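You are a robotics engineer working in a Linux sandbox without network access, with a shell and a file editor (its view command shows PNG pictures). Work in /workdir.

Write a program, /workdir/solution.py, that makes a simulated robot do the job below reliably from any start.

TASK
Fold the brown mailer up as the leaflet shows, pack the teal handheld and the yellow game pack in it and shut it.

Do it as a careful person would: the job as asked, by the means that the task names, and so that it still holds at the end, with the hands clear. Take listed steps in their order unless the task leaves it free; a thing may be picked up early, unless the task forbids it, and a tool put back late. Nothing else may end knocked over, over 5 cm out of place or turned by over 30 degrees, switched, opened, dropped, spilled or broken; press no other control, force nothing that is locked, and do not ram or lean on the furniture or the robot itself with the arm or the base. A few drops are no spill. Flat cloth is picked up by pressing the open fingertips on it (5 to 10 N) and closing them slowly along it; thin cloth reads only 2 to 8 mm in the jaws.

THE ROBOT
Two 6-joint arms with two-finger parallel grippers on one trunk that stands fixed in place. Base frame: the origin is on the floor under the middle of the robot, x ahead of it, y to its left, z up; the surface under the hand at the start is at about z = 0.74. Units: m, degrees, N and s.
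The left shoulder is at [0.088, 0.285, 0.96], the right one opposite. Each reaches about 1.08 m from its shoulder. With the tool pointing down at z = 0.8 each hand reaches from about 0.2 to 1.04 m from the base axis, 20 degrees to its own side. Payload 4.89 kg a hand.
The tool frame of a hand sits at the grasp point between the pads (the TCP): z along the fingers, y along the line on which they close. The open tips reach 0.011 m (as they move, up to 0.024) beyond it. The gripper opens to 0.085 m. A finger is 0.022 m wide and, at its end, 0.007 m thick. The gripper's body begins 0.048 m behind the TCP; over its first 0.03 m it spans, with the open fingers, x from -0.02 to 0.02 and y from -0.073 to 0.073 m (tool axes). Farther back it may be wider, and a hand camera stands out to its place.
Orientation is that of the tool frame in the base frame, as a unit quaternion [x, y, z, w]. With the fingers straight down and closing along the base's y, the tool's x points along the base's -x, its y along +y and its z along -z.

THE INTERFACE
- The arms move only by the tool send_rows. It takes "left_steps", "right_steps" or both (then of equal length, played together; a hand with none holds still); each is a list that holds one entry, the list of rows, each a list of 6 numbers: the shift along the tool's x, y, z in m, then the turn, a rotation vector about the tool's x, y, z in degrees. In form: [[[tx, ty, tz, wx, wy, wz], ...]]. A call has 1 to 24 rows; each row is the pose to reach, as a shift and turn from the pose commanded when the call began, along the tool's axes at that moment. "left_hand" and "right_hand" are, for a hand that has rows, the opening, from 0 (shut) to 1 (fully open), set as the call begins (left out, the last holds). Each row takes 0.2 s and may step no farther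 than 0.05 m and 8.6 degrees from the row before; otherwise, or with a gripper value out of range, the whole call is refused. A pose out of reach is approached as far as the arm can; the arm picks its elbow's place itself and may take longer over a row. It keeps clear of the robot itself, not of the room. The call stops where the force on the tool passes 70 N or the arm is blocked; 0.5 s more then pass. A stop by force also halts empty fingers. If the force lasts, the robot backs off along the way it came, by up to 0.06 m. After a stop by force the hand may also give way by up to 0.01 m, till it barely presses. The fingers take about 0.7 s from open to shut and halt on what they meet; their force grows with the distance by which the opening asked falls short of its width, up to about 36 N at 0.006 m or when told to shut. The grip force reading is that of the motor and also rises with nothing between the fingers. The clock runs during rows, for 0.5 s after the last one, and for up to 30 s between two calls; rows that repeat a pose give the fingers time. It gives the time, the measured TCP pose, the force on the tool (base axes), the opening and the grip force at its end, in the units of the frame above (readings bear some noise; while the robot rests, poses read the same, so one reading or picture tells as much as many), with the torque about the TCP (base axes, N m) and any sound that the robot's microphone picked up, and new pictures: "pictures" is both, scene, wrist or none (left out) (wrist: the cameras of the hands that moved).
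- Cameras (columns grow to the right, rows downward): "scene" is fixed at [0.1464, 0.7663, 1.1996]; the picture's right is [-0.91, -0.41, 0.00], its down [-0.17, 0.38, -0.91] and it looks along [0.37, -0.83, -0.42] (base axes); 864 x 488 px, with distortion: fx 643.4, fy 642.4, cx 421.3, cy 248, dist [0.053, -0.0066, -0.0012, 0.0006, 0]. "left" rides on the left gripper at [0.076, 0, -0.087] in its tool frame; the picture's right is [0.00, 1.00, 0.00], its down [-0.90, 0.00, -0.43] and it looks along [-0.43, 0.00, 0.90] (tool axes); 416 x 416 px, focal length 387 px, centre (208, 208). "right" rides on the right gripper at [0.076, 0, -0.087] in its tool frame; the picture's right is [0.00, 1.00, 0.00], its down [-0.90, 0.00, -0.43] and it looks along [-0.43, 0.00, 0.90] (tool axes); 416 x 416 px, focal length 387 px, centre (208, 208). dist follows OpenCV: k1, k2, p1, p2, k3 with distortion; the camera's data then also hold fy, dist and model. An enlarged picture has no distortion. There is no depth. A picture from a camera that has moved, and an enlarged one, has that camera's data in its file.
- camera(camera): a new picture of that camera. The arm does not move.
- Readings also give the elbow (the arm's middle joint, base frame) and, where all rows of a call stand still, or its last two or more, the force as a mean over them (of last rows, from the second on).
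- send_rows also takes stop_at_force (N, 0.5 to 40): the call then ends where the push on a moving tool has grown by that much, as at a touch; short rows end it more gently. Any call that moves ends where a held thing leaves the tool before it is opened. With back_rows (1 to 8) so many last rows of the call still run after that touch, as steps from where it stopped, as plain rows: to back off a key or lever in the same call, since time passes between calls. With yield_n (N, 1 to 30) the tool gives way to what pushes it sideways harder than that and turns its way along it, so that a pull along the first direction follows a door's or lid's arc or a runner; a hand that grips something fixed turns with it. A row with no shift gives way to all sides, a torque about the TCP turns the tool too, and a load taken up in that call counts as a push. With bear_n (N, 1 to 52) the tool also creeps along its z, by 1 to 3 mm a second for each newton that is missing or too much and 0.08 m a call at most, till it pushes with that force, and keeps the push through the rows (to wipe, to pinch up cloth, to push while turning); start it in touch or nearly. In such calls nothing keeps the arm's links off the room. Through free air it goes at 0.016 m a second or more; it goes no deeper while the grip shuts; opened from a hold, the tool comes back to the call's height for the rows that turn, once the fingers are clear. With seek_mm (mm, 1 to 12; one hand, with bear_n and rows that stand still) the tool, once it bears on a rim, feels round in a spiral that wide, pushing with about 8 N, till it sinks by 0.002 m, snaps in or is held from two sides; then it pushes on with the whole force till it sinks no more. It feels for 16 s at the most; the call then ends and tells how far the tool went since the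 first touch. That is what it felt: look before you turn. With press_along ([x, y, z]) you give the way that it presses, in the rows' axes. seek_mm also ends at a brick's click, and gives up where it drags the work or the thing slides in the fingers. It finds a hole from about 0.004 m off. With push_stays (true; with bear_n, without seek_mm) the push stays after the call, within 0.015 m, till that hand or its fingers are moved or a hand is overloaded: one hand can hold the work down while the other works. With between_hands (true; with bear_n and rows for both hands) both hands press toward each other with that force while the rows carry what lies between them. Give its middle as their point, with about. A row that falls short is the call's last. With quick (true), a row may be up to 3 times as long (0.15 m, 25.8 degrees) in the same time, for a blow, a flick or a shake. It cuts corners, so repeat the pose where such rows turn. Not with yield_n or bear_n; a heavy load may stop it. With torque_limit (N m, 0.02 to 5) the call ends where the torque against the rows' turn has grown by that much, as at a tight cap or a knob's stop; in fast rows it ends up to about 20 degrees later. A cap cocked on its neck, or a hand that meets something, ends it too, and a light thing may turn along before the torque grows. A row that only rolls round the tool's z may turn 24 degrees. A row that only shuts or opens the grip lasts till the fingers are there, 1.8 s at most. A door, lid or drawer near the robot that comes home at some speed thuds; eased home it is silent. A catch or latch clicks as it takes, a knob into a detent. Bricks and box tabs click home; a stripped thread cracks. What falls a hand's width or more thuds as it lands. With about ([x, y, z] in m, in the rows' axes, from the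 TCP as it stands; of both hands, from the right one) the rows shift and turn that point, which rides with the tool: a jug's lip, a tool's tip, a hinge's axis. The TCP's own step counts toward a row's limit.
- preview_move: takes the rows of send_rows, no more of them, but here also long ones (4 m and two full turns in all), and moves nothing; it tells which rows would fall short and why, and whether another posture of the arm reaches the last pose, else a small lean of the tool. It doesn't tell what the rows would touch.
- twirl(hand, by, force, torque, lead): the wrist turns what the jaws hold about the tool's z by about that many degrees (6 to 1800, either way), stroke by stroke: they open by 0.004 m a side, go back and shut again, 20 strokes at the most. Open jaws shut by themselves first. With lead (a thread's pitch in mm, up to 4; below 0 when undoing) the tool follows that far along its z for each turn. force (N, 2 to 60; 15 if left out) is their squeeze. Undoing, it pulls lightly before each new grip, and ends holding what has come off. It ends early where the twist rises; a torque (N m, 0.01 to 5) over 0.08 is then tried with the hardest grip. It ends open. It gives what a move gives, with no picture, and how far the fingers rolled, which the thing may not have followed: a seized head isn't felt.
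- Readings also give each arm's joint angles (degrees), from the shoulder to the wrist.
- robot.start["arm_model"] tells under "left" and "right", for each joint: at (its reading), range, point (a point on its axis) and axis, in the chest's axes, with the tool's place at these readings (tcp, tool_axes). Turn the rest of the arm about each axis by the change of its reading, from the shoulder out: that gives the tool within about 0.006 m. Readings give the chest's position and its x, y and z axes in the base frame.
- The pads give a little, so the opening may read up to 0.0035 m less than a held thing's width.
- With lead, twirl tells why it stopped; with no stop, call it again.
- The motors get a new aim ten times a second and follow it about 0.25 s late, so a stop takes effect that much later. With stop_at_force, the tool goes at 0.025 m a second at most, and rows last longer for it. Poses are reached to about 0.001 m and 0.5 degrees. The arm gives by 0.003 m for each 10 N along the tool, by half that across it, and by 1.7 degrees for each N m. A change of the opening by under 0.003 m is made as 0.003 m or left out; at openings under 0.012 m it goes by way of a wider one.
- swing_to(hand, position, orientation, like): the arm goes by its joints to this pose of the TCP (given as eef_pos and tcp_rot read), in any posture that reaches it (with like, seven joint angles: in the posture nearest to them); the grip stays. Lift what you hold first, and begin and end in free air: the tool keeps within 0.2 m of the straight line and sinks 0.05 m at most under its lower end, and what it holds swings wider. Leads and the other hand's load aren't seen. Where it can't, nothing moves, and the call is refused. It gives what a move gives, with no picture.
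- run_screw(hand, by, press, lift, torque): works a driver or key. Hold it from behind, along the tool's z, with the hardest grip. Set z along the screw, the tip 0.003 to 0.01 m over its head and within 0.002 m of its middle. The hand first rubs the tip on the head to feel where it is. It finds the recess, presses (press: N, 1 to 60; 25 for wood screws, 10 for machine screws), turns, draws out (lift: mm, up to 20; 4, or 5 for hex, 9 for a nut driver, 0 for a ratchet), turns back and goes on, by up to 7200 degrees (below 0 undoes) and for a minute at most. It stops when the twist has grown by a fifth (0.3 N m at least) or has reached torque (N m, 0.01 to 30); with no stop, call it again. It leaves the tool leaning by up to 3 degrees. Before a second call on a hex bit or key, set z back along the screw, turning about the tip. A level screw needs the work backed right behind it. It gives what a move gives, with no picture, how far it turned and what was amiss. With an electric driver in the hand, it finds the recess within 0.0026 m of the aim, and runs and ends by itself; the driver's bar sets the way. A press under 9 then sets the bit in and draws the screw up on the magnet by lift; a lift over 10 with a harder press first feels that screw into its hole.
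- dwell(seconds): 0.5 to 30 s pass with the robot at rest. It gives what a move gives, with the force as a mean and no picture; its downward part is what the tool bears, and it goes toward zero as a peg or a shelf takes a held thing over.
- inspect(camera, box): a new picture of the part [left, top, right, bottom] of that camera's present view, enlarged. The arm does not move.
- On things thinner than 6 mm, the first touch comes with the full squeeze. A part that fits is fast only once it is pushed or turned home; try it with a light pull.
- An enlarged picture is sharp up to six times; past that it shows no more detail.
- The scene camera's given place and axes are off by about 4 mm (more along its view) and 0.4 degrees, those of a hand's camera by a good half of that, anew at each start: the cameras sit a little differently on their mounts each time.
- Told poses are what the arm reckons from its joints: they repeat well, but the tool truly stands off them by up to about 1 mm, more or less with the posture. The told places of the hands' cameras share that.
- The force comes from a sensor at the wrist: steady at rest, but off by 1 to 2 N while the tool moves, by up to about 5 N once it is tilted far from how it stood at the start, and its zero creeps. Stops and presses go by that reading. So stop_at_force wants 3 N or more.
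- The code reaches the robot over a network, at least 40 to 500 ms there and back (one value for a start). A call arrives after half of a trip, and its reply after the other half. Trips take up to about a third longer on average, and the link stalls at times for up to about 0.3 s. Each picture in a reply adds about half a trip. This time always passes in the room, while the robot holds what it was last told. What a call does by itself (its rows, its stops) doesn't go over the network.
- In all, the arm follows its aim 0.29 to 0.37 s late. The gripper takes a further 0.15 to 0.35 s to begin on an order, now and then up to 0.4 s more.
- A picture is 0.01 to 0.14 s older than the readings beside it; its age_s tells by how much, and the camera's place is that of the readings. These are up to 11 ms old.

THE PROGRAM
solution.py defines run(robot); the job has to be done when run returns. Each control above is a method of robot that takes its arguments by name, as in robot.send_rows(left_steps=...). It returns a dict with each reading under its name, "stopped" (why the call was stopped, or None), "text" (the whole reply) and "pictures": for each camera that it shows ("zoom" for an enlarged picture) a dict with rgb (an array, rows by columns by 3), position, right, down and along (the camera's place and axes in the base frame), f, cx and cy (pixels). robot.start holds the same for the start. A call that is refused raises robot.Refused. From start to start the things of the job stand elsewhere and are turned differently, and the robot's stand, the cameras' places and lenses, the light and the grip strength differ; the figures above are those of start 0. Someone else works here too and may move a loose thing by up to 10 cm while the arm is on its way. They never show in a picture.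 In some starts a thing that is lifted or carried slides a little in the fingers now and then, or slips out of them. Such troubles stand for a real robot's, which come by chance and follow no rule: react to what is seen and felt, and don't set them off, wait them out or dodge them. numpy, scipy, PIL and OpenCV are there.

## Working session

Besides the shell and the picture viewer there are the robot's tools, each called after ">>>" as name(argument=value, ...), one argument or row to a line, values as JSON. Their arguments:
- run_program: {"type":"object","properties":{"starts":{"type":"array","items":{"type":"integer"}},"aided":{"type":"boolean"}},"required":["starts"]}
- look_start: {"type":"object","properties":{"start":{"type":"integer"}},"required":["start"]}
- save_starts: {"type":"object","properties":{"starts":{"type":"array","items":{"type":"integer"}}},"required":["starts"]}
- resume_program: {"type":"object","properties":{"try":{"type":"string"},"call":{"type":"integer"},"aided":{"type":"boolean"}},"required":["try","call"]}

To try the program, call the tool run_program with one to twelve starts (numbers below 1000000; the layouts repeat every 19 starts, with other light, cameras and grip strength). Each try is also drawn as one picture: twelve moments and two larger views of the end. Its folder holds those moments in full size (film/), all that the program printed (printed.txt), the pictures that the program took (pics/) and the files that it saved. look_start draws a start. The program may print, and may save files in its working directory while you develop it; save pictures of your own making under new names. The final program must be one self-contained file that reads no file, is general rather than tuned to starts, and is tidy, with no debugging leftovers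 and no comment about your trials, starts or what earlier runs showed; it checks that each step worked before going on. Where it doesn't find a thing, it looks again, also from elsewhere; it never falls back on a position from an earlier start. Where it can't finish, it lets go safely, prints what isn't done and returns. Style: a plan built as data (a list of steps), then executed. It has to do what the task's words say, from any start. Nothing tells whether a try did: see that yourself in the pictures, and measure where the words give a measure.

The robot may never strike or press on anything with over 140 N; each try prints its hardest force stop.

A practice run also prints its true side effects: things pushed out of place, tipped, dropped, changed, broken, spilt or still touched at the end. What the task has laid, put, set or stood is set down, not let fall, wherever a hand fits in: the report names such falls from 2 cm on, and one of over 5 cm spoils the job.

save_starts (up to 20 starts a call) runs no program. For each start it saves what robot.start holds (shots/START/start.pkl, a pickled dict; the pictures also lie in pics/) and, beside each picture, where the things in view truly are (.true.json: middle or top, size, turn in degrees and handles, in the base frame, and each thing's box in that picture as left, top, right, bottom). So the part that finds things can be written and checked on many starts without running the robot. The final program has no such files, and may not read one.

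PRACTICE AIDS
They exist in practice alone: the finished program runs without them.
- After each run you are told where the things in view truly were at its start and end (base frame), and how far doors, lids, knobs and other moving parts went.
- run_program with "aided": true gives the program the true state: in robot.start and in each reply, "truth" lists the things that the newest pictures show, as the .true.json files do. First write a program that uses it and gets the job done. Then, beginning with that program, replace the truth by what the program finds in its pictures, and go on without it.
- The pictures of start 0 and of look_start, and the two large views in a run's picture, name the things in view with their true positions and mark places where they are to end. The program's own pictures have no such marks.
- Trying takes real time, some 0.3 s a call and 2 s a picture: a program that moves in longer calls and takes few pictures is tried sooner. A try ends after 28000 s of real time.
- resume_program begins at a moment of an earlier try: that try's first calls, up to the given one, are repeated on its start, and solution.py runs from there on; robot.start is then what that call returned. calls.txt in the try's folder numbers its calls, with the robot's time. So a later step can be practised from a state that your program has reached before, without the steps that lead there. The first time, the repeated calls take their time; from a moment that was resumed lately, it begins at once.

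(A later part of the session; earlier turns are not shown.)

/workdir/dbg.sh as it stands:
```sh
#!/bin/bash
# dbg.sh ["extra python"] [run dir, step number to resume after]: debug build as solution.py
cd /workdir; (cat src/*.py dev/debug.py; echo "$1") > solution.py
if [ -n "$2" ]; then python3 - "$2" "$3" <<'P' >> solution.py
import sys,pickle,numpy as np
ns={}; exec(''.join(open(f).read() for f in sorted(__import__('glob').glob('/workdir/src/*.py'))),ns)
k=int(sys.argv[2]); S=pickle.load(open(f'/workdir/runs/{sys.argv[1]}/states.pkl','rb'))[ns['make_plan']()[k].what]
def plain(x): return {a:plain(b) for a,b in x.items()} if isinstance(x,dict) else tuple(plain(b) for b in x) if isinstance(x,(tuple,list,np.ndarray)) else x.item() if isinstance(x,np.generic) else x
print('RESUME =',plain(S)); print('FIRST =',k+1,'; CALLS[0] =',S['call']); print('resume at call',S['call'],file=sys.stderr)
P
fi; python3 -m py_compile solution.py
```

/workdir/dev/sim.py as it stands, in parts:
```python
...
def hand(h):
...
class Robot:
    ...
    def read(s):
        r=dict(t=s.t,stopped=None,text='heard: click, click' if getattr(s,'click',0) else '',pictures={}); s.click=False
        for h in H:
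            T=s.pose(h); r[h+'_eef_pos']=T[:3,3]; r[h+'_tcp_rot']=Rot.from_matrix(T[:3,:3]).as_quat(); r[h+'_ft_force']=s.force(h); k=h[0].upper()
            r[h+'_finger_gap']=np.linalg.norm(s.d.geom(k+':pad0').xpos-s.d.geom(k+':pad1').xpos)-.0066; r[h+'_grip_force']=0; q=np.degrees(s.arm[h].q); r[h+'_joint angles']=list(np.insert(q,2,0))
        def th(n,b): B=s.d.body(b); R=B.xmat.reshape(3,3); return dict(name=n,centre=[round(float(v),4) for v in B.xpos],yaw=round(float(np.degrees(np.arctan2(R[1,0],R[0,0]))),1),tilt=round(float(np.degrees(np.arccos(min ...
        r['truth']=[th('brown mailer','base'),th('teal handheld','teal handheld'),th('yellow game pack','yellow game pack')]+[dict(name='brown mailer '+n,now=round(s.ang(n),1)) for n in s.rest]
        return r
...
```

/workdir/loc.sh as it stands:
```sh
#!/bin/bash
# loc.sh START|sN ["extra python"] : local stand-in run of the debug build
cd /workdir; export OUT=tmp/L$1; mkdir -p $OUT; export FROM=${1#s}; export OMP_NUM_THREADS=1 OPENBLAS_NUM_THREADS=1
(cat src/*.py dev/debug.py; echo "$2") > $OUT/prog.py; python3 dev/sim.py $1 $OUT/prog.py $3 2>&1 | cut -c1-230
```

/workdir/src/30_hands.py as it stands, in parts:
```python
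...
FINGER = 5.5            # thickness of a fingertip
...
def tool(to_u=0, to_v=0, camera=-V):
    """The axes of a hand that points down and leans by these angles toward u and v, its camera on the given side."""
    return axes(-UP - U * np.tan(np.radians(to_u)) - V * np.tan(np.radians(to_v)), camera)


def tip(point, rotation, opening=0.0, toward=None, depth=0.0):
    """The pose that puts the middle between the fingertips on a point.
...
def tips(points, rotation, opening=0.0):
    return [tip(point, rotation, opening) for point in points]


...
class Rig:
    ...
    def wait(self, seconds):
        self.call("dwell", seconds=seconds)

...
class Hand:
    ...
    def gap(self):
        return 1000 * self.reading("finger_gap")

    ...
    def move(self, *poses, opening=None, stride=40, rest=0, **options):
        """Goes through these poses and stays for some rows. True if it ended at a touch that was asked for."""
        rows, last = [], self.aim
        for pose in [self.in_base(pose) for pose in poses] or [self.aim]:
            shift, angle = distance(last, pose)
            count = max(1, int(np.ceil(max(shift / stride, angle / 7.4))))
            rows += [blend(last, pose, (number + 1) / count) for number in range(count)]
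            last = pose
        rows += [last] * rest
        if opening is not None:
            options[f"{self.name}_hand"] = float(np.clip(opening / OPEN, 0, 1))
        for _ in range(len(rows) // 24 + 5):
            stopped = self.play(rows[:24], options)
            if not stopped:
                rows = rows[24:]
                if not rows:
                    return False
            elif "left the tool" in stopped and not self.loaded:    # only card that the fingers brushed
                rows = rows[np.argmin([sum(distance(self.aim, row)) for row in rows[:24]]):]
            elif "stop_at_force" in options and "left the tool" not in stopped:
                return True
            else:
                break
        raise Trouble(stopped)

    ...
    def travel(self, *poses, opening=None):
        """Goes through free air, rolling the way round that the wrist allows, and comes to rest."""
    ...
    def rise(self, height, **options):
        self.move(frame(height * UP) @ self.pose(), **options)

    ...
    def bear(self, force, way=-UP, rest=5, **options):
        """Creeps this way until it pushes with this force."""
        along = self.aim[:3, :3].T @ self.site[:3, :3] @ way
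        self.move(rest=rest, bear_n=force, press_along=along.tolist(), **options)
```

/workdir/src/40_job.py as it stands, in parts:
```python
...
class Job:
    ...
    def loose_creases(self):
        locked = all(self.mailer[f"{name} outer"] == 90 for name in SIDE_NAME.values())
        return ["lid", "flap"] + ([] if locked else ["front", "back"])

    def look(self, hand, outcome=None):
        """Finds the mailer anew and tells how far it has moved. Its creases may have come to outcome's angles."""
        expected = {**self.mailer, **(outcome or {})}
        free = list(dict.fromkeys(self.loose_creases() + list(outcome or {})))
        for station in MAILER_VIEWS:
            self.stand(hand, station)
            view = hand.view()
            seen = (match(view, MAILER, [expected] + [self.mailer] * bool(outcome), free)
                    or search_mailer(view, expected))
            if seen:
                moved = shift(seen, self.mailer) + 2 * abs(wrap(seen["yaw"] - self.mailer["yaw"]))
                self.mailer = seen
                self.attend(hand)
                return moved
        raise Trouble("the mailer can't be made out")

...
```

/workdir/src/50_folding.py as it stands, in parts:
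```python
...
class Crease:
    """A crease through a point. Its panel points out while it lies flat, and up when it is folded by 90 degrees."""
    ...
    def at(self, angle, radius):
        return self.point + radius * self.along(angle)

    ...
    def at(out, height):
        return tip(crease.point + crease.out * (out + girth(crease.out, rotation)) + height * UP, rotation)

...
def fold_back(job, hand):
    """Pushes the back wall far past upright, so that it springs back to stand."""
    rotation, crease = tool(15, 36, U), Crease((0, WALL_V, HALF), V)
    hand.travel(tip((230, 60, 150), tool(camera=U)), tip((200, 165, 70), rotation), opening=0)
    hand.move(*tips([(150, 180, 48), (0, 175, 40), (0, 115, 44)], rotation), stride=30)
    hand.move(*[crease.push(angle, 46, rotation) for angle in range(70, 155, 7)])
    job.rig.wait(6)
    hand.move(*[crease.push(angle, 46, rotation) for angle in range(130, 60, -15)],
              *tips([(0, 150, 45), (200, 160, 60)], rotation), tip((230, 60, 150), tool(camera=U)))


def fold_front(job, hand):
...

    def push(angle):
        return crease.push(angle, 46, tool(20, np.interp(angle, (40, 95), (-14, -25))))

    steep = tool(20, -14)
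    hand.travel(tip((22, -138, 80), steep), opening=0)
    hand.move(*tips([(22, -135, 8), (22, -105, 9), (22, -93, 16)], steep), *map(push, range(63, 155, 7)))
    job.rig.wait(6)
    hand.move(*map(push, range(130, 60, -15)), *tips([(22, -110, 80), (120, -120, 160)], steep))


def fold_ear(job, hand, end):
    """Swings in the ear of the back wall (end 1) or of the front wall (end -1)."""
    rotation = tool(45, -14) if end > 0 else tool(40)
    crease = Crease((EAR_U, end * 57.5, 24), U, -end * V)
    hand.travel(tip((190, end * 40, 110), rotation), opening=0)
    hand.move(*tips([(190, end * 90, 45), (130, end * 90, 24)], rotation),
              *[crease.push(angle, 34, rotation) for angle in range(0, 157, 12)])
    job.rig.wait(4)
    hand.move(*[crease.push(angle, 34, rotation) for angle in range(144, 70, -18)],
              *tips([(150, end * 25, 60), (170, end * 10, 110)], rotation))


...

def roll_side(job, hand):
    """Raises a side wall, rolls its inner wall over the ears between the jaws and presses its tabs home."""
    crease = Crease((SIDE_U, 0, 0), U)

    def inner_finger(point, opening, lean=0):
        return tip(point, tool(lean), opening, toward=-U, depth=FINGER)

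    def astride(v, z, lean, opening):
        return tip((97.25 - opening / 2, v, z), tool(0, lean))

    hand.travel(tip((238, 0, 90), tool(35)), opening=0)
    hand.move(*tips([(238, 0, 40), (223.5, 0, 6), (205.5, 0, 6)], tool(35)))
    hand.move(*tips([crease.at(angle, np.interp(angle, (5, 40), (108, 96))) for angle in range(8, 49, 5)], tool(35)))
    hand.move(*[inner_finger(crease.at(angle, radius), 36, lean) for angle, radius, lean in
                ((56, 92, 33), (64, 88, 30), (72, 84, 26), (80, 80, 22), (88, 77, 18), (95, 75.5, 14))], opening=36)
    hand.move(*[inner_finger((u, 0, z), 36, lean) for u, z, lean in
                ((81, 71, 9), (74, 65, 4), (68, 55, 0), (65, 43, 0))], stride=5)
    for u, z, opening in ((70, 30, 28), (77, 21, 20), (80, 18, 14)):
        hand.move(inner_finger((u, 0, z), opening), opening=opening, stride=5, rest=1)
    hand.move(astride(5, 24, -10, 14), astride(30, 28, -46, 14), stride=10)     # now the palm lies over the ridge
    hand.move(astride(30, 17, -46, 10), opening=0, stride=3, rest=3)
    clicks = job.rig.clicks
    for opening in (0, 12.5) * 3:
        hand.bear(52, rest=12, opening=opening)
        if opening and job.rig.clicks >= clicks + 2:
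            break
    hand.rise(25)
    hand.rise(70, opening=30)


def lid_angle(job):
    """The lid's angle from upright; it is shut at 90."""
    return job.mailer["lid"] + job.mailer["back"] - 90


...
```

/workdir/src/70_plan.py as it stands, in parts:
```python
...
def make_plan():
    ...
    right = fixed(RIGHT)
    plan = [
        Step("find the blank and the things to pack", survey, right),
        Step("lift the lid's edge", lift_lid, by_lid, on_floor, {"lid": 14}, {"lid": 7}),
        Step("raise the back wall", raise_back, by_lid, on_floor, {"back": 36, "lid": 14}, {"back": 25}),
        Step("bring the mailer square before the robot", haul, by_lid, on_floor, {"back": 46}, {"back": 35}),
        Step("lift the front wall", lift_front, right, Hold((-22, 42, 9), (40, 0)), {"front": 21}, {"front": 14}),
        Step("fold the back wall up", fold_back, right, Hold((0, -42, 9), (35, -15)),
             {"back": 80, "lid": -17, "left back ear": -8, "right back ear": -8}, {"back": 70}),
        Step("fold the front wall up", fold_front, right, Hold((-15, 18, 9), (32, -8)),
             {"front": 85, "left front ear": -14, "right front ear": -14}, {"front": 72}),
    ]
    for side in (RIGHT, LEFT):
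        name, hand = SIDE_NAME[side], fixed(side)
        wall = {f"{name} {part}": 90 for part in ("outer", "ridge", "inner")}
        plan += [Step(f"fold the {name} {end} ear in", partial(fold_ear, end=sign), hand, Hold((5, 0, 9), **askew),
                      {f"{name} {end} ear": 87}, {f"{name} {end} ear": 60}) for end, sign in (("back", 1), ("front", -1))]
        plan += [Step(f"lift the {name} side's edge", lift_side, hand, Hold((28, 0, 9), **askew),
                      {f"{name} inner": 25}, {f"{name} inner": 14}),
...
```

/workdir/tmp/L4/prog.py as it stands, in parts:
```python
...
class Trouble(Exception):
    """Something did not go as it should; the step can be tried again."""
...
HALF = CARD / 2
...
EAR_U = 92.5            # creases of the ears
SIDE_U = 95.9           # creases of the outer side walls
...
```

```bash
cd /workdir; grep -l "roll 68" runs/*/printed.txt; for f in $(grep -l "roll 68" runs/*/printed.txt | head -3); do echo == $f; cut -c1-260 $f | head -30; done
```

```text
runs/032_start4/printed.txt
runs/041_start4/printed.txt
== runs/032_start4/printed.txt
up t=185 L [-1.6 -6.5 41.6] R [1.  0.3 2. ] | bw=74 fw=79 rbe=84 rfe=88 riw=78 row=68 rwt=14 | [0.464, 0.019, 0.741] -95.0 0
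roll 81 t=186 L [-1.8 -6.1 41.5] R [ 1.2 -1.1  2.2] | bw=74 fw=79 rbe=84 rfe=88 riw=83 row=74 rwt=13 | [0.464, 0.019, 0.741] -95.0 0
roll 74 t=188 L [-2.3 -6.  41.5] R [1.4 0.1 2.3] | bw=74 fw=79 rbe=86 rfe=88 riw=91 row=80 rwt=12 | [0.464, 0.019, 0.741] -95.0 0
roll 68 t=189 L [-2.1 -6.1 41.8] R [ 0.7 -0.1  4.3] | bw=74 fw=79 rbe=88 rfe=88 riw=107 row=86 rwt=12 | [0.464, 0.019, 0.741] -95.0 0
roll 65 t=191 L [-2.  -5.  41.2] R [-4.9 -2.9 12.5] | bw=75 fw=79 rbe=89 rfe=89 riw=120 row=88 rwt=7 | [0.464, 0.019, 0.741] -95.0 0
in 28 t=192 L [-1.5 -5.  41.3] R [-6.3 -0.6 13.1] | bw=76 fw=79 rbe=89 rfe=90 riw=120 row=90 rwt=25 | [0.464, 0.019, 0.741] -95.0 0
0.0296 []
STOPPED: stopped in row 3 (right hand): the held thing left the tool; the commanded pose is now the measured one rows 3 0
 t=194.1 L p[-36.6  -2.4  24.2] f[-1.3 -5.4 41.8] g0.0 R p[86.2  1.7 54.6] f[-2.9 -1.4  0.5] g25.2 
== runs/041_start4/printed.txt
side done t=228 L [-0.7 -3.3 40.8] R [-1.7 -3.7  3.1] | bw=88 fw=88 lfe=-14 | [0.464, 0.018, 0.741] -95.0 0
ear t=252 L [-1.1 -1.2  0. ] R [ 4.7 -8.  38.5] | bw=89 fw=88 lfe=-14 | [0.465, 0.018, 0.741] -95.0 0
ear free t=255 L [-0.4 -0.6  0.3] R [ 3.8 -5.5 38.5] | bw=89 fw=88 lfe=-14 | [0.465, 0.018, 0.741] -95.0 0
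ear t=264 L [-1.1  0.3  0. ] R [ 3.4 -5.9 40.2] | bw=89 fw=89 lfe=158 | [0.465, 0.018, 0.741] -95.0 0
ear free t=266 L [-0.3 -0.2  0.6] R [ 4.2 -5.3 40.4] | bw=89 fw=89 lfe=91 | [0.465, 0.018, 0.741] -95.0 0
side p1 t=280 L [-5.4 -0.7  7.2] R [ 4.2 -7.  39.6] | bw=89 fw=89 lfe=91 liw=56 lwt=8 | [0.465, 0.018, 0.741] -95.0 0
free t=281 L [ 0.5 -0.1  0.2] R [ 4.1 -7.  39.8] | bw=89 fw=89 lfe=91 liw=26 | [0.465, 0.018, 0.741] -95.0 0
under t=283 L [-0.7 -0.3  0.8] R [ 3.9 -7.2 39.8] | bw=89 fw=89 lfe=91 liw=30 low=2 lwt=2 | [0.465, 0.018, 0.741] -95.0 0
half t=286 L [-1.6 -0.6  0.4] R [ 3.9 -6.7 40. ] | bw=89 fw=89 lfe=91 liw=43 low=35 lwt=8 | [0.465, 0.018, 0.741] -95.0 0
up t=288 L [-0.8 -0.1  2.2] R [ 3.4 -6.6 39.5] | bw=89 fw=89 lfe=91 liw=79 low=68 lwt=12 | [0.466, 0.018, 0.741] -95.0 0
roll 81 t=289 L [-0.9 -0.7  2.7] R [ 3.7 -6.5 39.5] | bw=89 fw=89 lfe=91 liw=86 low=74 | [0.466, 0.018, 0.741] -95.0 0
roll 74 t=290 L [-0.9  0.9  2.2] R [ 3.6 -6.6 40.3] | bw=89 fw=89 lfe=91 liw=94 low=79 | [0.466, 0.018, 0.741] -95.0 0
roll 68 t=292 L [0.1 0.3 2. ] R [ 3.6 -6.3 39.8] | bw=89 fw=89 lfe=91 liw=107 low=84 | [0.466, 0.019, 0.741] -95.0 0
roll 65 t=293 L [ 0.6 -0.   3.6] R [ 3.5 -5.8 39.2] | bw=89 fw=89 lfe=89 liw=121 low=85 | [0.466, 0.019, 0.741] -95.0 0
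in 28 t=294 L [2.4 0.5 3.2] R [ 3.2 -6.  39.6] | bw=89 fw=89 liw=141 low=90 | [0.466, 0.019, 0.741] -95.0 0
in 20 t=296 L [ 5.4 -0.8  5.2] R [ 3.4 -6.  39.4] | bw=89 fw=89 liw=132 low=91 lwt=32 | [0.466, 0.019, 0.741] -95.0 0
in 14 t=297 L [ 4.7 -0.1  5.7] R [ 3.  -5.5 39.3] | bw=89 fw=89 liw=127 low=90 lwt=43 | [0.466, 0.019, 0.741] -95.0 0
tilted t=300 L [ 0.8 -4.3  0.8] R [ 2.9 -4.9 40.1] | bw=89 fw=89 liw=127 low=90 | [0.467, 0.019, 0.741] -95.0 0
shut t=302 L [-5.2 -2.6 21.2] R [ 3.6 -4.2 39.5] | bw=89 fw=89 liw=120 low=90 | [0.467, 0.019, 0.741] -95.0 0
['heard: click, click']
bear t=306 L [-1.2  3.9 42.7] R [ 2.7 -2.9 38.6] | bw=89 fw=89 liw=86 low=90 lwt=94 | [0.467, 0.018, 0.741] -95.0 0
[]
bear t=309 L [-1.2  0.3 51.5] R [ 2.3 -3.5 38.6] | bw=89 fw=89 liw=86 low=90 lwt=94 | [0.467, 0.018, 0.741] -95.0 0
side done t=312 L [ 0.9  1.1 -1. ] R [ 3.2 -4.4 40.1] | bw=89 fw=89 liw=87 low=90 lwt=92 | [0.467, 0.019, 0.741] -95.0 0
tray t=312 L [ 0.9  1.1 -1. ] R [ 3.2 -4.4 40.1] | bw=89 fw=89 liw=87 low=90 lwt=92 l=-17 rfe=90 riw=91 row=90 rwt=88 | [0.467, 0.019, 0.741] -95.0 0
```

```bash
cd /workdir; python3 - <<'P'
import re
p='src/50_folding.py'; s=open(p).read()
a=s.index('def roll_side'); b=s.index('def lid_angle')
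s=s[:a]+'''def roll_side(job, hand):
    """Raises a side wall, rolls its inner wall over the ears between the jaws and presses its tabs home."""
    crease, face = Crease((SIDE_U, 0, 0), U), SIDE_U + HALF

    def astride(v, z, lean, opening):
        return tip((face - opening / 2, v, z), tool(0, lean))

    hand.travel(tip((238, 0, 90), tool(35)), opening=0)
    hand.move(*tips([(238, 0, 40), (223.5, 0, 6), (205.5, 0, 6)], tool(35)))
    hand.move(*tips([crease.at(angle, np.interp(angle, (5, 40), (108, 96))) for angle in range(8, 49, 5)], tool(35)))
    # The upper finger bends the inner wall over, till the lower one has the outer wall upright.
    hand.move(*[tip(crease.at(angle, radius), tool(lean), 50, toward=-U, depth=FINGER) for angle, radius, lean in
                ((50, 98, 38), (56, 94, 42), (64, 88, 45), (72, 84, 45), (80, 80, 45), (88, 77, 45), (95, 76, 45))],
              opening=50)
    for z, lean, opening in ((33, 45, 50), (32, 37, 43), (30, 29, 36), (26, 21, 30), (21, 13, 25), (18, 6, 20), (18, 0, 14)):
        hand.move(tip((face, 0, z), tool(lean), opening, toward=U), opening=opening, stride=5)
        if hand.gap() > opening + 12:
            raise Trouble("the inner wall is caught on an ear")
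    hand.move(astride(5, 24, -10, 14), astride(30, 28, -46, 14), stride=10)     # now the palm lies over the ridge
    hand.move(astride(30, 17, -46, 10), opening=0, stride=3, rest=3)
    clicks = job.rig.clicks
    for opening in (0, 12.5) * 3:
        hand.bear(52, rest=12, opening=opening)
        if opening and job.rig.clicks >= clicks + 2:
            break
    hand.rise(25)
    hand.rise(70, opening=30)


'''+s[b:]
s=s.replace('''    hand.move(*[crease.push(angle, 46, rotation) for angle in range(70, 155, 7)])
    job.rig.wait(6)
    hand.move(*[crease.push(angle, 46, rotation) for angle in range(130, 60, -15)],''','''    hand.move(*[crease.push(angle, 46, rotation) for angle in range(68, 167, 7)])
    job.rig.wait(6)
    hand.move(*[crease.push(angle, 46, rotation) for angle in range(145, 60, -15)],''')
s=s.replace('''    crease = Crease((EAR_U, end * 57.5, 24), U, -end * V)
    hand.travel(tip((190, end * 40, 110), rotation), opening=0)
    hand.move(*tips([(190, end * 90, 45), (130, end * 90, 24)], rotation),
              *[crease.push(angle, 34, rotation) for angle in range(0, 157, 12)])
    job.rig.wait(4)
    hand.move(*[crease.push(angle, 34, rotation) for angle in range(144, 70, -18)],
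              *tips([(150, end * 25, 60), (170, end * 10, 110)], rotation))''','''
    def push(angle):
        """Low down toward the end, where the push would tip the wall outward."""
        height = np.interp(angle, (80, 130), (24, 14))
        return Crease((EAR_U, end * 57.5, height), U, -end * V).push(angle, 34, rotation)

    hand.travel(tip((190, end * 40, 110), rotation), opening=0)
    hand.move(*tips([(190, end * 90, 45), (130, end * 90, 24)], rotation), *map(push, range(0, 157, 12)))
    job.rig.wait(4)
    hand.move(*map(push, range(144, 70, -18)), *tips([(150, end * 25, 60), (170, end * 10, 110)], rotation))''')
open(p,'w').write(s)
p='src/30_hands.py'; s=open(p).read()
s=s.replace("for _ in range(len(rows) // 24 + 5):","for _ in range(len(rows) + 5):")
open(p,'w').write(s)
P
ls tmp/state_s*; (time ./loc.sh s9 "LAST=11; PEEK=['front','back','right outer','right ridge','right inner']") 2>&1 | tail -12; cut -c1-200 tmp/Ls9/log.txt
```

```text
tmp/state_s0.pkl
tmp/state_s1.pkl
tmp/state_s10.pkl
tmp/state_s11.pkl
tmp/state_s12.pkl
tmp/state_s13.pkl
tmp/state_s14.pkl
tmp/state_s15.pkl
tmp/state_s16.pkl
tmp/state_s17.pkl
tmp/state_s18.pkl
tmp/state_s19.pkl
tmp/state_s2.pkl
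tmp/state_s20.pkl
tmp/state_s21.pkl
tmp/state_s3.pkl
tmp/state_s4.pkl
tmp/state_s5.pkl
tmp/state_s6.pkl
tmp/state_s7.pkl
tmp/state_s8.pkl
tmp/state_s9.pkl
tmp/state_side.pkl
   touch: L:pad>b=55 R:back>riw=4 R:pad>riw=36 R:pad>row=35 R:palm>rwt=56 | peak 46 60
Trying to roll the right side wall in and lock it: the crease 'right outer' rests at only 76 degrees
#106 343s roll the right side wall in   @494,48,-88 (-0.7 -0.4 0.1) ro=90/90 rr=90/90 ri=90/90 front=92/88 back=87/88 
   near: R:palm~right wall top=-1 R:palm~right outer wall=1 R:palm~right inner wall=1 R:link~right inner wall=2 R:link~right outer wall=2 R:link~right wall top=3 R:palm~right front ear=4 L:block~R:driver=24 L:block~R:coupler=25
   touch: L:pad>b=54 R:pad>row=35 R:pad>riw=35 R:palm>rwt=58 | peak 46 59
The mailer is folded, packed and shut.
   touch: L:pad>b=42 | peak 41 0
t=349

real	0m25.588s
user	0m25.340s
sys	0m0.175s
== roll the right side wall in and lock it
  #1 238s r 9 tip [238.1   0.   90.2] F [ 0. -0.  0.] g-4.3 other 40 | f=88 b=87 ro=0 rr=5 ri=22 [0.4935, 0.0493, 0.7414] -90.2
  #3 239s r 4 tip [206.3  -0.    6.7] F [ 3.8 -0.1  1.2] g-4.3 other 39 | f=88 b=88 ro=0 rr=11 ri=29 [0.4935, 0.0493, 0.7414] -90.2
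  #5 242s r 9 tip [160.5  -0.   71.7] F [ 1.4 -0.1  0.5] g-4.3 other 41 | f=88 b=88 ro=38 rr=12 ri=29 [0.4935, 0.0493, 0.7414] -90.2
  #7 244s r 7 tip [111.    0.   55.3] F [ 1.6 -0.   3.7] g49.5 other 39 | f=88 b=87 ro=91 rr=9 ri=24 [0.4935, 0.0493, 0.7413] -90.2
  #9 246s r 7 tip [79.4 -0.  51.7] F [-0.1 -0.2  3.7] g49.6 other 40 | f=88 b=88 ro=91 rr=50 ri=34 [0.4937, 0.0494, 0.7414] -90.1
  #11 247s r 2 tip [80.  -0.1 46.1] F [-0.1 -0.3  4.1] g42.4 other 40 | f=88 b=88 ro=91 rr=59 ri=45 [0.4936, 0.0494, 0.7413] -90.1
  #13 248s r 2 tip [81.5 -0.  40. ] F [ 0.3 -0.3  4.7] g35.4 other 40 | f=88 b=88 ro=90 rr=70 ri=55 [0.4936, 0.0494, 0.7413] -90.1
  #15 249s r 2 tip [83.4 -0.  33. ] F [ 0.9 -0.3  5.7] g29.3 other 40 | f=88 b=88 ro=90 rr=86 ri=58 [0.4936, 0.0494, 0.7414] -90.1
  #17 250s r 2 tip [85.5 -0.  25.7] F [ 2.4 -0.2  6.4] g24.4 other 40 | f=88 b=88 ro=90 rr=98 ri=59 [0.4936, 0.0494, 0.7413] -90.1
  #19 251s r 1 tip [87.7  0.  20.7] F [ 2.  -0.   5.7] g19.3 other 40 | f=88 b=88 ro=90 rr=99 ri=68 [0.4936, 0.0494, 0.7413] -90.1
  #21 251s r 1 tip [90.8 -0.  18.6] F [ 2.9 -0.1  2.3] g12.7 other 40 heard: click, click | f=89 b=88 ro=90 rr=90 ri=90 [0.4935, 0.0494, 0.7414] -90.1
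  #23 253s r 7 tip [90.8 30.1 28.3] F [ 2.6 -0.9  1.7] g12.7 other 40 | f=88 b=88 ro=90 rr=90 ri=90 [0.4936, 0.0495, 0.7414] -90.1
  #25 255s r 7 tip [92.4 31.7 27.5] F [ 1.5  6.3 35.5] g8.8 other 38 | f=88 b=87 ro=90 rr=91 ri=90 [0.4945, 0.0492, 0.7412] -89.5
  #27 259s r 13 tip [92.6 31.6 19.4] F [ 0.1  8.6 54. ] g8.6 other 37 | f=88 b=87 ro=90 rr=91 ri=90 [0.4943, 0.049, 0.7412] -89.3
  #29 263s r 13 tip [92.3 28.1 13.9] F [ 0.2 -2.9 52.3] g11.0 other 41 | f=88 b=88 ro=90 rr=90 ri=90 [0.4941, 0.0491, 0.7411] -89.3
  #31 267s r 13 tip [92.6 28.2 14. ] F [ 2.7 -5.6 53.4] g8.5 other 39 | f=88 b=88 ro=90 rr=91 ri=91 [0.4943, 0.0491, 0.7412] -89.3
  #33 271s r 13 tip [92.3 28.  14. ] F [ 0.9 -8.2 52.9] g11.0 other 38 | f=88 b=88 ro=90 rr=90 ri=90 [0.4941, 0.0491, 0.7411] -89.3
  #35 275s r 13 tip [92.6 28.2 14.1] F [ 1.1 -3.5 49. ] g8.5 other 41 | f=88 b=88 ro=90 rr=91 ri=91 [0.4943, 0.0491, 0.7411] -89.3
  #37 279s r 13 tip [92.4 28.1 14.1] F [  0.6 -10.8  53.6] g11.0 other 39 | f=88 b=88 ro=90 rr=90 ri=90 [0.4942, 0.0491, 0.7411] -89.3
  #39 280s r 1 tip [92.1 30.2 25.1] F [-1.1 -0.1  0.4] g10.9 other 39 | f=88 b=88 ro=90 rr=90 ri=90 [0.4941, 0.0491, 0.7414] -89.3
  #41 281s r 2 tip [92.3 29.7 95.5] F [-0. -0.  0.] g28.8 other 40 | f=88 b=88 ro=90 rr=90 ri=90 [0.4941, 0.0491, 0.7414] -89.3
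  #43 284s r 9 tip [ 390.  -67. 1020.] F [-0.  0.  0.] g85.0 other 40 | f=88 b=88 ro=90 rr=90 ri=90 [0.4941, 0.0491, 0.7414] -89.3
  look 0 r x1 moved 2.2 err (-0.6 -0.3 0.2) lid=-26/-26 flap=11/9 front=82/88 back=87/88 ro=76/90 rr=31/90 ri=60/90
==> FAILED @494,49,-89 
  #46 285s r 2 tip [ 390.  -67. 1036.] F [-0.  0.  0.] g85.0 other 40 | f=88 b=88 ro=90 rr=90 ri=90 [0.4941, 0.0491, 0.7413] -89.3
  #48 285s l 1 tip [28.1 -0.   7.1] F [ 0.1 -0.   0.2] g-4.3 other 0 | f=88 b=88 ro=90 rr=90 ri=90 [0.4941, 0.0491, 0.7415] -89.3
  #50 287s l 5 tip [ 87.2 -18.1 128.9] F [ 0. -0.  0.] g-4.3 other 0 | f=88 b=88 ro=90 rr=90 ri=90 [0.4941, 0.0491, 0.7414] -89.3
  #52 289s l 6 tip [ 390.  165. 1022.] F [-0.  0.  0.] g85.0 other 0 | f=88 b=88 ro=90 rr=90 ri=90 [0.4941, 0.0491, 0.7414] -89.3
== roll the right side wall in and lock it
  #54 290s l 5 tip [ 87.2 -18.1 143.1] F [ 0. -0.  0.] g-4.3 other 0 | f=88 b=88 ro=90 rr=90 ri=90 [0.4941, 0.0491, 0.7414] -89.3
  look 1 r x1 moved 0.9 err (-0.5 0.1 -0.0) lid=-26/-26 flap=9/9 front=80/88 back=87/88
  #57 293s l 8 tip [28.1 -0.   9.2] F [ 0. -0.  0.] g-4.3 other 0 | f=88 b=88 ro=90 rr=90 ri=90 [0.4941, 0.0491, 0.7414] -89.3
  #59 295s l 6 tip [28.2  0.3  6.6] F [ 0.6  2.  40.2] g-4.5 other 0 | f=88 b=88 ro=90 rr=90 ri=90 [0.4941, 0.0491, 0.7413] -89.2
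  look 2 r x1 moved 0.3 err (-0.7 0.1 -0.0) lid=-26/-26 flap=9/9 front=80/88 back=87/88
  #62 298s r 9 tip [238.1  -0.   90.2] F [-0. -0.  0.] g-4.3 other 40 | f=88 b=88 ro=90 rr=90 ri=90 [0.4941, 0.0492, 0.7414] -89.2
  #64 299s r 4 tip [205.6  -0.    6.2] F [-0. -0.  0.] g-4.3 other 40 | f=88 b=88 ro=90 rr=90 ri=90 [0.4941, 0.0492, 0.7413] -89.2
  #66 301s r 9 tip [160.3  -0.   71.6] F [-0. -0.  0.] g-4.3 other 40 | f=88 b=88 ro=90 rr=90 ri=90 [0.4941, 0.0492, 0.7414] -89.2
  #68 303s r 7 tip [110.7   0.   54. ] F [-0. -0.  0.] g49.2 other 40 | f=88 b=88 ro=90 rr=90 ri=90 [0.4941, 0.0492, 0.7413] -89.2
  #70 305s r 7 tip [80.1 -0.  51.2] F [ 2.8 -0.2  2.2] g49.4 other 39 | f=88 b=88 ro=90 rr=90 ri=90 [0.4941, 0.0492, 0.7414] -89.2
  #72 306s r 2 tip [80.6 -0.  45.5] F [ 3.6 -0.1  1.8] g42.3 other 39 | f=88 b=88 ro=90 rr=90 ri=90 [0.4941, 0.0492, 0.7414] -89.2
  #74 307s r 2 tip [82.2 -0.  39.4] F [ 3.6 -0.1  2.9] g35.2 other 40 | f=88 b=88 ro=90 rr=90 ri=90 [0.494, 0.0492, 0.7413] -89.2
  #76 308s r 2 tip [83.9 -0.  32.2] F [ 4.  -0.1  3.2] g29.1 other 40 | f=88 b=88 ro=90 rr=90 ri=90 [0.494, 0.0492, 0.7414] -89.2
  #78 309s r 2 tip [85.8 -0.  24.7] F [ 3.9 -0.1  3.1] g24.1 other 40 | f=88 b=88 ro=90 rr=90 ri=90 [0.494, 0.0493, 0.7414] -89.2
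  #80 310s r 1 tip [88.1 -0.  19.9] F [ 4.2 -0.1  2.9] g19.0 other 40 | f=88 b=88 ro=90 rr=90 ri=90 [0.494, 0.0493, 0.7413] -89.2
  #82 311s r 1 tip [91.1 -0.  19. ] F [ 4.7 -0.2  2.9] g12.9 other 40 | f=88 b=88 ro=90 rr=90 ri=90 [0.494, 0.0493, 0.7414] -89.2
  #84 313s r 7 tip [90.9 29.9 28.4] F [ 3.4 -1.7  2. ] g12.8 other 40 | f=88 b=88 ro=90 rr=90 ri=90 [0.4942, 0.0494, 0.7414] -89.1
  #86 315s r 7 tip [92.6 31.5 27.7] F [ 0.8  7.3 36.7] g8.8 other 39 | f=88 b=87 ro=90 rr=91 ri=90 [0.4948, 0.0492, 0.7412] -88.7
  #88 319s r 13 tip [92.8 31.5 19.5] F [ 3.4  7.3 54. ] g8.7 other 38 | f=88 b=87 ro=90 rr=91 ri=90 [0.4945, 0.0491, 0.7412] -88.6
  #90 323s r 13 tip [92.5 28.1 14.1] F [  1.5 -11.7  53.4] g11.0 other 40 | f=88 b=88 ro=90 rr=90 ri=90 [0.4944, 0.0491, 0.7411] -88.5
  #92 327s r 13 tip [93.  28.2 14.2] F [ 4.2 -5.2 51. ] g8.7 other 41 | f=89 b=88 ro=90 rr=91 ri=91 [0.4945, 0.0489, 0.7412] -88.5
  #94 331s r 13 tip [92.5 28.  14.1] F [ 1.8 -6.6 51.8] g10.9 other 40 | f=88 b=88 ro=90 rr=90 ri=90 [0.4944, 0.0489, 0.7411] -88.5
  #96 335s r 13 tip [93.1 28.1 14.2] F [ 5.  -6.  50.9] g8.7 other 41 | f=89 b=88 ro=90 rr=91 ri=91 [0.4945, 0.0488, 0.7412] -88.5
  #98 339s r 13 tip [92.6 28.  14. ] F [ 1.8 -4.7 52.3] g10.9 other 39 | f=88 b=88 ro=90 rr=90 ri=90 [0.4945, 0.0488, 0.7411] -88.5
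  #100 340s r 1 tip [92.4 30.2 24.9] F [ 0.7 -0.1  0.5] g10.9 other 40 | f=88 b=88 ro=90 rr=90 ri=90 [0.4945, 0.0488, 0.7414] -88.5
  #102 341s r 2 tip [92.3 29.7 95.3] F [ 0. -0.  0.] g28.8 other 39 | f=88 b=88 ro=90 rr=90 ri=90 [0.4945, 0.0488, 0.7413] -88.5
  #104 343s r 9 tip [ 390.  -67. 1019.] F [-0. -0.  0.] g85.0 other 40 | f=88 b=88 ro=90 rr=90 ri=90 [0.4945, 0.0488, 0.7413] -88.4
  look 3 r x1 moved 2.7 err (-0.7 -0.4 0.1) lid=-25/-26 flap=8/9 front=92/88 back=87/88 ro=90/90 rr=90/90 ri=90/90
==>  @494,48,-88 
  #107 344s r 2 tip [ 390.  -68. 1036.] F [-0. -0.  0.] g85.0 other 40 | f=88 b=88 ro=90 rr=90 ri=90 [0.4945, 0.0488, 0.7414] -88.4
  #109 345s l 1 tip [28.1 -0.   7.1] F [ 0.1 -0.2  0.3] g-4.3 other 0 | f=88 b=88 ro=90 rr=90 ri=90 [0.4945, 0.0488, 0.7415] -88.4
  #111 347s l 5 tip [ 87.2 -18.1 128.9] F [ 0. -0.  0.] g-4.3 other 0 | f=88 b=88 ro=90 rr=90 ri=90 [0.4945, 0.0488, 0.7414] -88.4
  #113 348s l 6 tip [ 390.  165. 1022.] F [-0.  0.  0.] g85.0 other 0 | f=88 b=88 ro=90 rr=90 ri=90 [0.4945, 0.0488, 0.7414] -88.4
```

```bash
cd /workdir; ./dbg.sh "LAST=11; TRIES=1; PEEK=['front','back','right front ear','right back ear','right outer','right ridge','right inner']" 046_start4 9
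```

```text
resume at call 123
```

>>> resume_program(
  try="046_start4",
  call=123,
  aided=true,
)

```text
start 4: the program ran to its end; ended at 290 s after 34 calls; force stops 0; side effects: none; picture: runs/048_start4/film.png
truly, at the start (base frame, m): brown mailer middle [0.49, 0.09, 0.741], turned -96.0 degrees; teal handheld middle [0.609, -0.185, 0.749], turned 32.0 degrees; brown mailer inside top [0.494, 0.09, 0.743], turned -96.0 degrees; yellow game pack middle [0.657, 0.272, 0.748], turned -140.0 degrees; yellow cloth middle [0.69, -0.363, 0.756], its own corners [[0.665, -0.295, 0.741], [0.614, -0.378, 0.741], [0.744, -0.483, 0.741], [0.784, -0.305, 0.741]], 34% lying open; brown mailer right lid wing middle [0.649, -0.034, 0.741], turned to 0.0 degrees (shut 90.0, open 0.0); brown mailer right back ear middle [0.561, -0.036, 0.741], turned to 0.0 degrees (shut 90.0, open 0.0); brown mailer right inner wall middle [0.469, -0.1, 0.741], turned to 0.0 degrees (shut 90.0, open 0.0); mailer leaflet middle [0.927, -0.043, 0.873], turned -97.0 degrees; brown mailer right wall top middle [0.473, -0.068, 0.741], turned to 0.0 degrees (shut 90.0, open 0.0); brown mailer left inner wall middle [0.51, 0.279, 0.741], turned to 0.0 degrees (shut 90.0, open 0.0); brown mailer right outer wall middle [0.476, -0.035, 0.741], turned to -0.0 degrees (shut 90.0, open 0.0); brown mailer left wall top middle [0.507, 0.247, 0.741], turned to 0.0 degrees (shut 90.0, open 0.0); brown mailer left back ear middle [0.586, 0.198, 0.741], turned to 0.0 degrees (shut 90.0, open 0.0); brown mailer left lid wing middle [0.671, 0.177, 0.741], turned to 0.0 degrees (shut 90.0, open 0.0); brown mailer left outer wall middle [0.503, 0.215, 0.741], turned to -0.0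 degrees (shut 90.0, open 0.0)
truly, at the end (base frame, m): brown mailer middle [0.502, 0.05, 0.741], turned -90.0 degrees; teal handheld middle [0.609, -0.185, 0.749], turned 32.0 degrees; brown mailer inside top [0.506, 0.05, 0.743], turned -90.0 degrees; yellow game pack middle [0.657, 0.272, 0.748], turned -140.0 degrees; brown mailer right inner wall middle [0.501, -0.066, 0.815], turned to 66.4 degrees (shut 90.0, open 0.0); brown mailer left front ear middle [0.433, 0.167, 0.768], turned to -19.9 degrees (shut 90.0, open 0.0); brown mailer left lid wing middle [0.602, 0.156, 0.847], turned to -0.0 degrees (shut 90.0, open 0.0); brown mailer right wall top middle [0.501, -0.084, 0.79], turned to 16.2 degrees (shut 90.0, open 0.0); brown mailer right front ear middle [0.465, -0.043, 0.773], turned to 86.7 degrees (shut 90.0, open 0.0); brown mailer right lid wing middle [0.6, -0.057, 0.847], turned to -0.0 degrees (shut 90.0, open 0.0); brown mailer front wall middle [0.44, 0.051, 0.77], turned to 80.9 degrees (shut 90.0, open 0.0); brown mailer tuck flap middle [0.637, 0.049, 0.918], turned to 8.8 degrees (shut 90.0, open 0.0); brown mailer lid middle [0.601, 0.05, 0.846], turned to -14.7 degrees (shut 90.0, open 0.0); brown mailer right outer wall middle [0.501, -0.064, 0.764], turned to 50.6 degrees (shut 90.0, open 0.0); brown mailer left outer wall middle [0.502, 0.176, 0.742], turned to 0.1 degrees (shut 90.0, open 0.0); brown mailer right back ear middle [0.541, -0.045, 0.775], turned to 84.6 degrees (shut 90.0, open 0.0)
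truly, parts that move: brown mailer right lid wing turns from 90 (shut) to 0 (open) degrees: 0 at the start, 0 to 0 on the way, -0 at the end; brown mailer right back ear turns from 90 (shut) to 0 (open) degrees: 0 at the start, 0 to 91.5 on the way, 84.6 at the end; brown mailer right inner wall turns from 90 (shut) to 0 (open) degrees: 0 at the start, 0 to 119.1 on the way, 66.4 at the end; brown mailer right wall top turns from 90 (shut) to 0 (open) degrees: 0 at the start, -0.3 to 36.2 on the way, 16.2 at the end; brown mailer left inner wall turns from 90 (shut) to 0 (open) degrees: 0 at the start, 0 to 0 on the way, -0 at the end; brown mailer right outer wall turns from 90 (shut) to 0 (open) degrees: -0 at the start, -0 to 90.7 on the way, 50.6 at the end; brown mailer left wall top turns from 90 (shut) to 0 (open) degrees: 0 at the start, 0 to 0 on the way, -0 at the end; brown mailer left back ear turns from 90 (shut) to 0 (open) degrees: 0 at the start, -0.5 to 0 on the way, -0.5 at the end
#145 279s roll the right side wall in  FAILED @501,51,-90 (0.4 0.9 -0.1) ro=0/90 rr=0/36 ri=25/113 front=74/81 back=70/74 
Trying to roll the right side wall in and lock it: the inner wall is caught on an ear
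Not done: roll the right side wall in and lock it
```

```bash
cd /workdir; cut -c1-260 runs/048_start4/log.txt | head -20
```

```text
== roll the right side wall in and lock it
  #124 259s r 9 tip [237.4   0.5  90.6] F [ 0.6 -0.9 -0.1] g0.0 other 39 | f=81 b=73 rfe=87 rbe=84 rr=-0 ri=26 [0.501, 0.05, 0.741] -90.0
  #126 261s r 4 tip [206.2   0.4   5.6] F [ 0.7 -0.6 -0.2] g0.0 other 39 | f=81 b=73 rfe=87 rbe=84 ro=2 rr=2 ri=29 [0.501, 0.05, 0.741] -90.0
  #128 263s r 9 tip [160.3   0.5  71.3] F [ 1.8 -0.5 -0.7] g0.0 other 39 | f=81 b=73 rfe=87 rbe=84 ro=34 rr=8 ri=44 [0.501, 0.05, 0.741] -90.0
  #130 266s r 7 tip [111.    0.9  55. ] F [ 2.2 -0.7  2.8] g50.5 other 39 | f=81 b=73 rfe=87 rbe=84 ro=70 rr=13 ri=78 [0.501, 0.05, 0.741] -90.0
  #132 268s r 7 tip [80.   1.1 51.5] F [ 2.3 -1.   2.4] g50.5 other 39 | f=81 b=73 rfe=92 rbe=92 ro=91 rr=11 ri=76 [0.501, 0.05, 0.741] -90.0
  #134 270s r 2 tip [80.2  0.6 45.5] F [ 2.2 -1.8  1.9] g42.0 other 39 | f=81 b=73 rfe=91 rbe=91 ro=90 rr=11 ri=95 [0.501, 0.05, 0.741] -90.0
  #136 272s r 2 tip [81.6  0.8 39.1] F [ 2.  -0.5  2.5] g34.8 other 39 | f=81 b=73 rfe=92 rbe=91 ro=91 rr=10 ri=116 [0.501, 0.05, 0.741] -90.0
  #138 274s r 2 tip [82.9  1.  35.3] F [-2.3 -2.3  7.3] g31.9 other 38 | f=81 b=73 rfe=90 rbe=90 ro=90 rr=16 ri=119 [0.501, 0.05, 0.741] -90.0
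  #140 276s r 2 tip [83.2  1.7 33.4] F [-0.9 -4.9 22. ] g30.4 other 38 | f=81 b=73 rfe=89 rbe=89 ro=90 rr=27 ri=114 [0.501, 0.05, 0.741] -90.0
  #142 277s r 1 tip [83.8  1.8 31.6] F [-4.5 -5.  26.7] g28.4 other 38 | f=81 b=74 rfe=89 rbe=89 ro=90 rr=33 ri=113 [0.501, 0.05, 0.741] -90.0
  #144 279s r 1 tip [84.9  2.1 30.7] F [-8.8 -3.3 27.7] g26.7 other 38 | f=81 b=74 rfe=89 rbe=89 ro=90 rr=36 ri=113 [0.501, 0.05, 0.741] -90.0
==> FAILED @501,51,-90 
  #146 282s r 3 tip [84.7  1.7 33.5] F [-1.  -1.6  1.3] g46.7 other 39 | f=81 b=75 rfe=89 rbe=89 ro=89 rr=28 ri=108 [0.502, 0.05, 0.741] -90.0
  #148 283s r 4 tip [90.1  0.9 90.2] F [ 1.  -0.2  0.1] g46.4 other 38 | f=81 b=75 rfe=87 rbe=85 ro=51 rr=16 ri=66 [0.502, 0.05, 0.741] -90.0
  #150 286s r 8 tip [ 398.  -66. 1036.] F [-1.   0.6  0.4] g85.3 other 38 | f=81 b=75 rfe=87 rbe=85 ro=51 [0.502, 0.05, 0.741] -90.0
  #152 287s l 1 tip [28.5  1.4  6.1] F [0.9 1.4 8.5] g0.0 other 1 | f=81 b=75 rfe=87 rbe=85 ro=51 [0.502, 0.05, 0.741] -90.0
  #154 288s l 5 tip [ 87.4 -18.  123.8] F [-0.3 -0.1 -0.1] g0.0 other 0 | f=81 b=75 rfe=87 ri=66 [0.502, 0.05, 0.741] -90.0
  #156 290s l 6 tip [ 398.  168. 1018.] F [-0.4 -0.6 -0.7] g85.3 other 0 | f=81 rfe=87 rbe=85 ro=51 rr=16 ri=66 [0.502, 0.05, 0.741] -90.0
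```

```bash
cd /workdir; python3 - <<'P'
p='src/40_job.py'; s=open(p).read()
s=s.replace('''        free = list(dict.fromkeys(self.loose_creases() + list(outcome or {})))''','''        free = list(dict.fromkeys(self.loose_creases() + [name for name in outcome or {} if "ridge" not in name and ("inner" not in name or outcome[name] != 90)]))''')
open(p,'w').write(s)
P
./dbg.sh "LAST=15; TRIES=1" 046_start4 4
```

```text
resume at call 62
```

>>> resume_program(
  try="046_start4",
  call=62,
  aided=true,
)

```text
start 4: the program ran to its end; ended at 221 s after 43 calls; force stops 0; side effects: none; picture: runs/049_start4/film.png
truly, at the start (base frame, m): brown mailer middle [0.49, 0.09, 0.741], turned -96.0 degrees; teal handheld middle [0.609, -0.185, 0.749], turned 32.0 degrees; brown mailer inside top [0.494, 0.09, 0.743], turned -96.0 degrees; yellow game pack middle [0.657, 0.272, 0.748], turned -140.0 degrees; yellow cloth middle [0.69, -0.363, 0.756], its own corners [[0.665, -0.295, 0.741], [0.614, -0.378, 0.741], [0.744, -0.483, 0.741], [0.784, -0.305, 0.741]], 34% lying open; brown mailer right lid wing middle [0.649, -0.034, 0.741], turned to 0.0 degrees (shut 90.0, open 0.0); brown mailer right back ear middle [0.561, -0.036, 0.741], turned to 0.0 degrees (shut 90.0, open 0.0); brown mailer right inner wall middle [0.469, -0.1, 0.741], turned to 0.0 degrees (shut 90.0, open 0.0); mailer leaflet middle [0.927, -0.043, 0.873], turned -97.0 degrees; brown mailer right wall top middle [0.473, -0.068, 0.741], turned to 0.0 degrees (shut 90.0, open 0.0); brown mailer left inner wall middle [0.51, 0.279, 0.741], turned to 0.0 degrees (shut 90.0, open 0.0); brown mailer right outer wall middle [0.476, -0.035, 0.741], turned to -0.0 degrees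 (shut 90.0, open 0.0); brown mailer left wall top middle [0.507, 0.247, 0.741], turned to 0.0 degrees (shut 90.0, open 0.0); brown mailer left back ear middle [0.586, 0.198, 0.741], turned to 0.0 degrees (shut 90.0, open 0.0); brown mailer left lid wing middle [0.671, 0.177, 0.741], turned to 0.0 degrees (shut 90.0, open 0.0); brown mailer left outer wall middle [0.503, 0.215, 0.741], turned to -0.0 degrees (shut 90.0, open 0.0)
truly, at the end (base frame, m): brown mailer middle [0.5, 0.051, 0.741], turned -90.0 degrees; teal handheld middle [0.609, -0.185, 0.749], turned 32.0 degrees; brown mailer inside top [0.504, 0.051, 0.743], turned -90.0 degrees; yellow game pack middle [0.657, 0.272, 0.748], turned -140.0 degrees; brown mailer left front ear middle [0.435, 0.167, 0.769], turned to -20.5 degrees (shut 90.0, open 0.0); brown mailer left lid wing middle [0.593, 0.156, 0.847], turned to -0.0 degrees (shut 90.0, open 0.0); brown mailer right lid wing middle [0.592, -0.056, 0.847], turned to -0.0 degrees (shut 90.0, open 0.0); brown mailer right front ear middle [0.434, -0.065, 0.769], turned to -20.5 degrees (shut 90.0, open 0.0); brown mailer tuck flap middle [0.632, 0.05, 0.917], turned to 8.8 degrees (shut 90.0, open 0.0); brown mailer front wall middle [0.443, 0.051, 0.771], turned to 87.9 degrees (shut 90.0, open 0.0); brown mailer lid middle [0.592, 0.05, 0.847], turned to -26.6 degrees (shut 90.0, open 0.0); brown mailer left outer wall middle [0.501, 0.176, 0.742], turned to 0.1 degrees (shut 90.0, open 0.0); brown mailer left wall top middle [0.501, 0.209, 0.742], turned to -0.0 degrees (shut 90.0, open 0.0); brown mailer left back ear middle [0.57, 0.166, 0.768], turned to -24.5 degrees (shut 90.0, open 0.0); brown mailer left inner wall middle [0.501,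 0.241, 0.742], turned to -0.0 degrees (shut 90.0, open 0.0); brown mailer right outer wall middle [0.5, -0.075, 0.742], turned to 0.1 degrees (shut 90.0, open 0.0)
truly, parts that move: brown mailer right lid wing turns from 90 (shut) to 0 (open) degrees: 0 at the start, 0 to 0 on the way, -0 at the end; brown mailer right back ear turns from 90 (shut) to 0 (open) degrees: 0 at the start, -51.6 to 0 on the way, -25.1 at the end; brown mailer right inner wall turns from 90 (shut) to 0 (open) degrees: 0 at the start, 0 to 0 on the way, -0 at the end; brown mailer right wall top turns from 90 (shut) to 0 (open) degrees: 0 at the start, 0 to 0 on the way, -0 at the end; brown mailer left inner wall turns from 90 (shut) to 0 (open) degrees: 0 at the start, 0 to 0 on the way, -0 at the end; brown mailer right outer wall turns from 90 (shut) to 0 (open) degrees: -0 at the start, -0 to 0.2 on the way, 0.1 at the end; brown mailer left wall top turns from 90 (shut) to 0 (open) degrees: 0 at the start, 0 to 0 on the way, -0 at the end; brown mailer left back ear turns from 90 (shut) to 0 (open) degrees: 0 at the start, -51.6 to 0 on the way, -24.5 at the end
#76 162s fold the back wall up  @500,51,-90 (0.6 0.4 -0.1) back=83/85 lid=-23/-24 
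#89 189s fold the front wall up  @501,51,-90 (0.9 0.5 -0.2) front=84/88 
#102 216s fold the right back ear in FAILED @501,51,-90 (1.4 0.4 -0.2) rbe=-26/-25 
Trying to fold the right back ear in: the crease 'right back ear' rests at only -26 degrees
Not done: fold the right back ear in; fold the right front ear in; lift the right side's edge; roll the right side wall in and lock it; fold the left back ear in; fold the left front ear in; lift the left side's edge; roll the left side wall in and lock it
```

```bash
cd /workdir; python3 - <<'P'
p='src/50_folding.py'; s=open(p).read()
s=s.replace("[(190, end * 90, 45), (130, end * 90, 24)], rotation), *map(push, range(0, 157, 12)))","[(190, end * 105, 45), (128, end * 103, 24)], rotation), *map(push, range(-24, 157, 12)))")
open(p,'w').write(s)
p='src/70_plan.py'; s=open(p).read()
s=s.replace('{"back": 80, "lid": -17, "left back ear": -8, "right back ear": -8}','{"back": 85, "lid": -24, "left back ear": -24, "right back ear": -24}')
s=s.replace('{"front": 85, "left front ear": -14, "right front ear": -14}','{"front": 87, "left front ear": -20, "right front ear": -20}')
open(p,'w').write(s)
P
./dbg.sh "LAST=15; TRIES=1" 049_start4 6
```

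```text
resume at call 89
```

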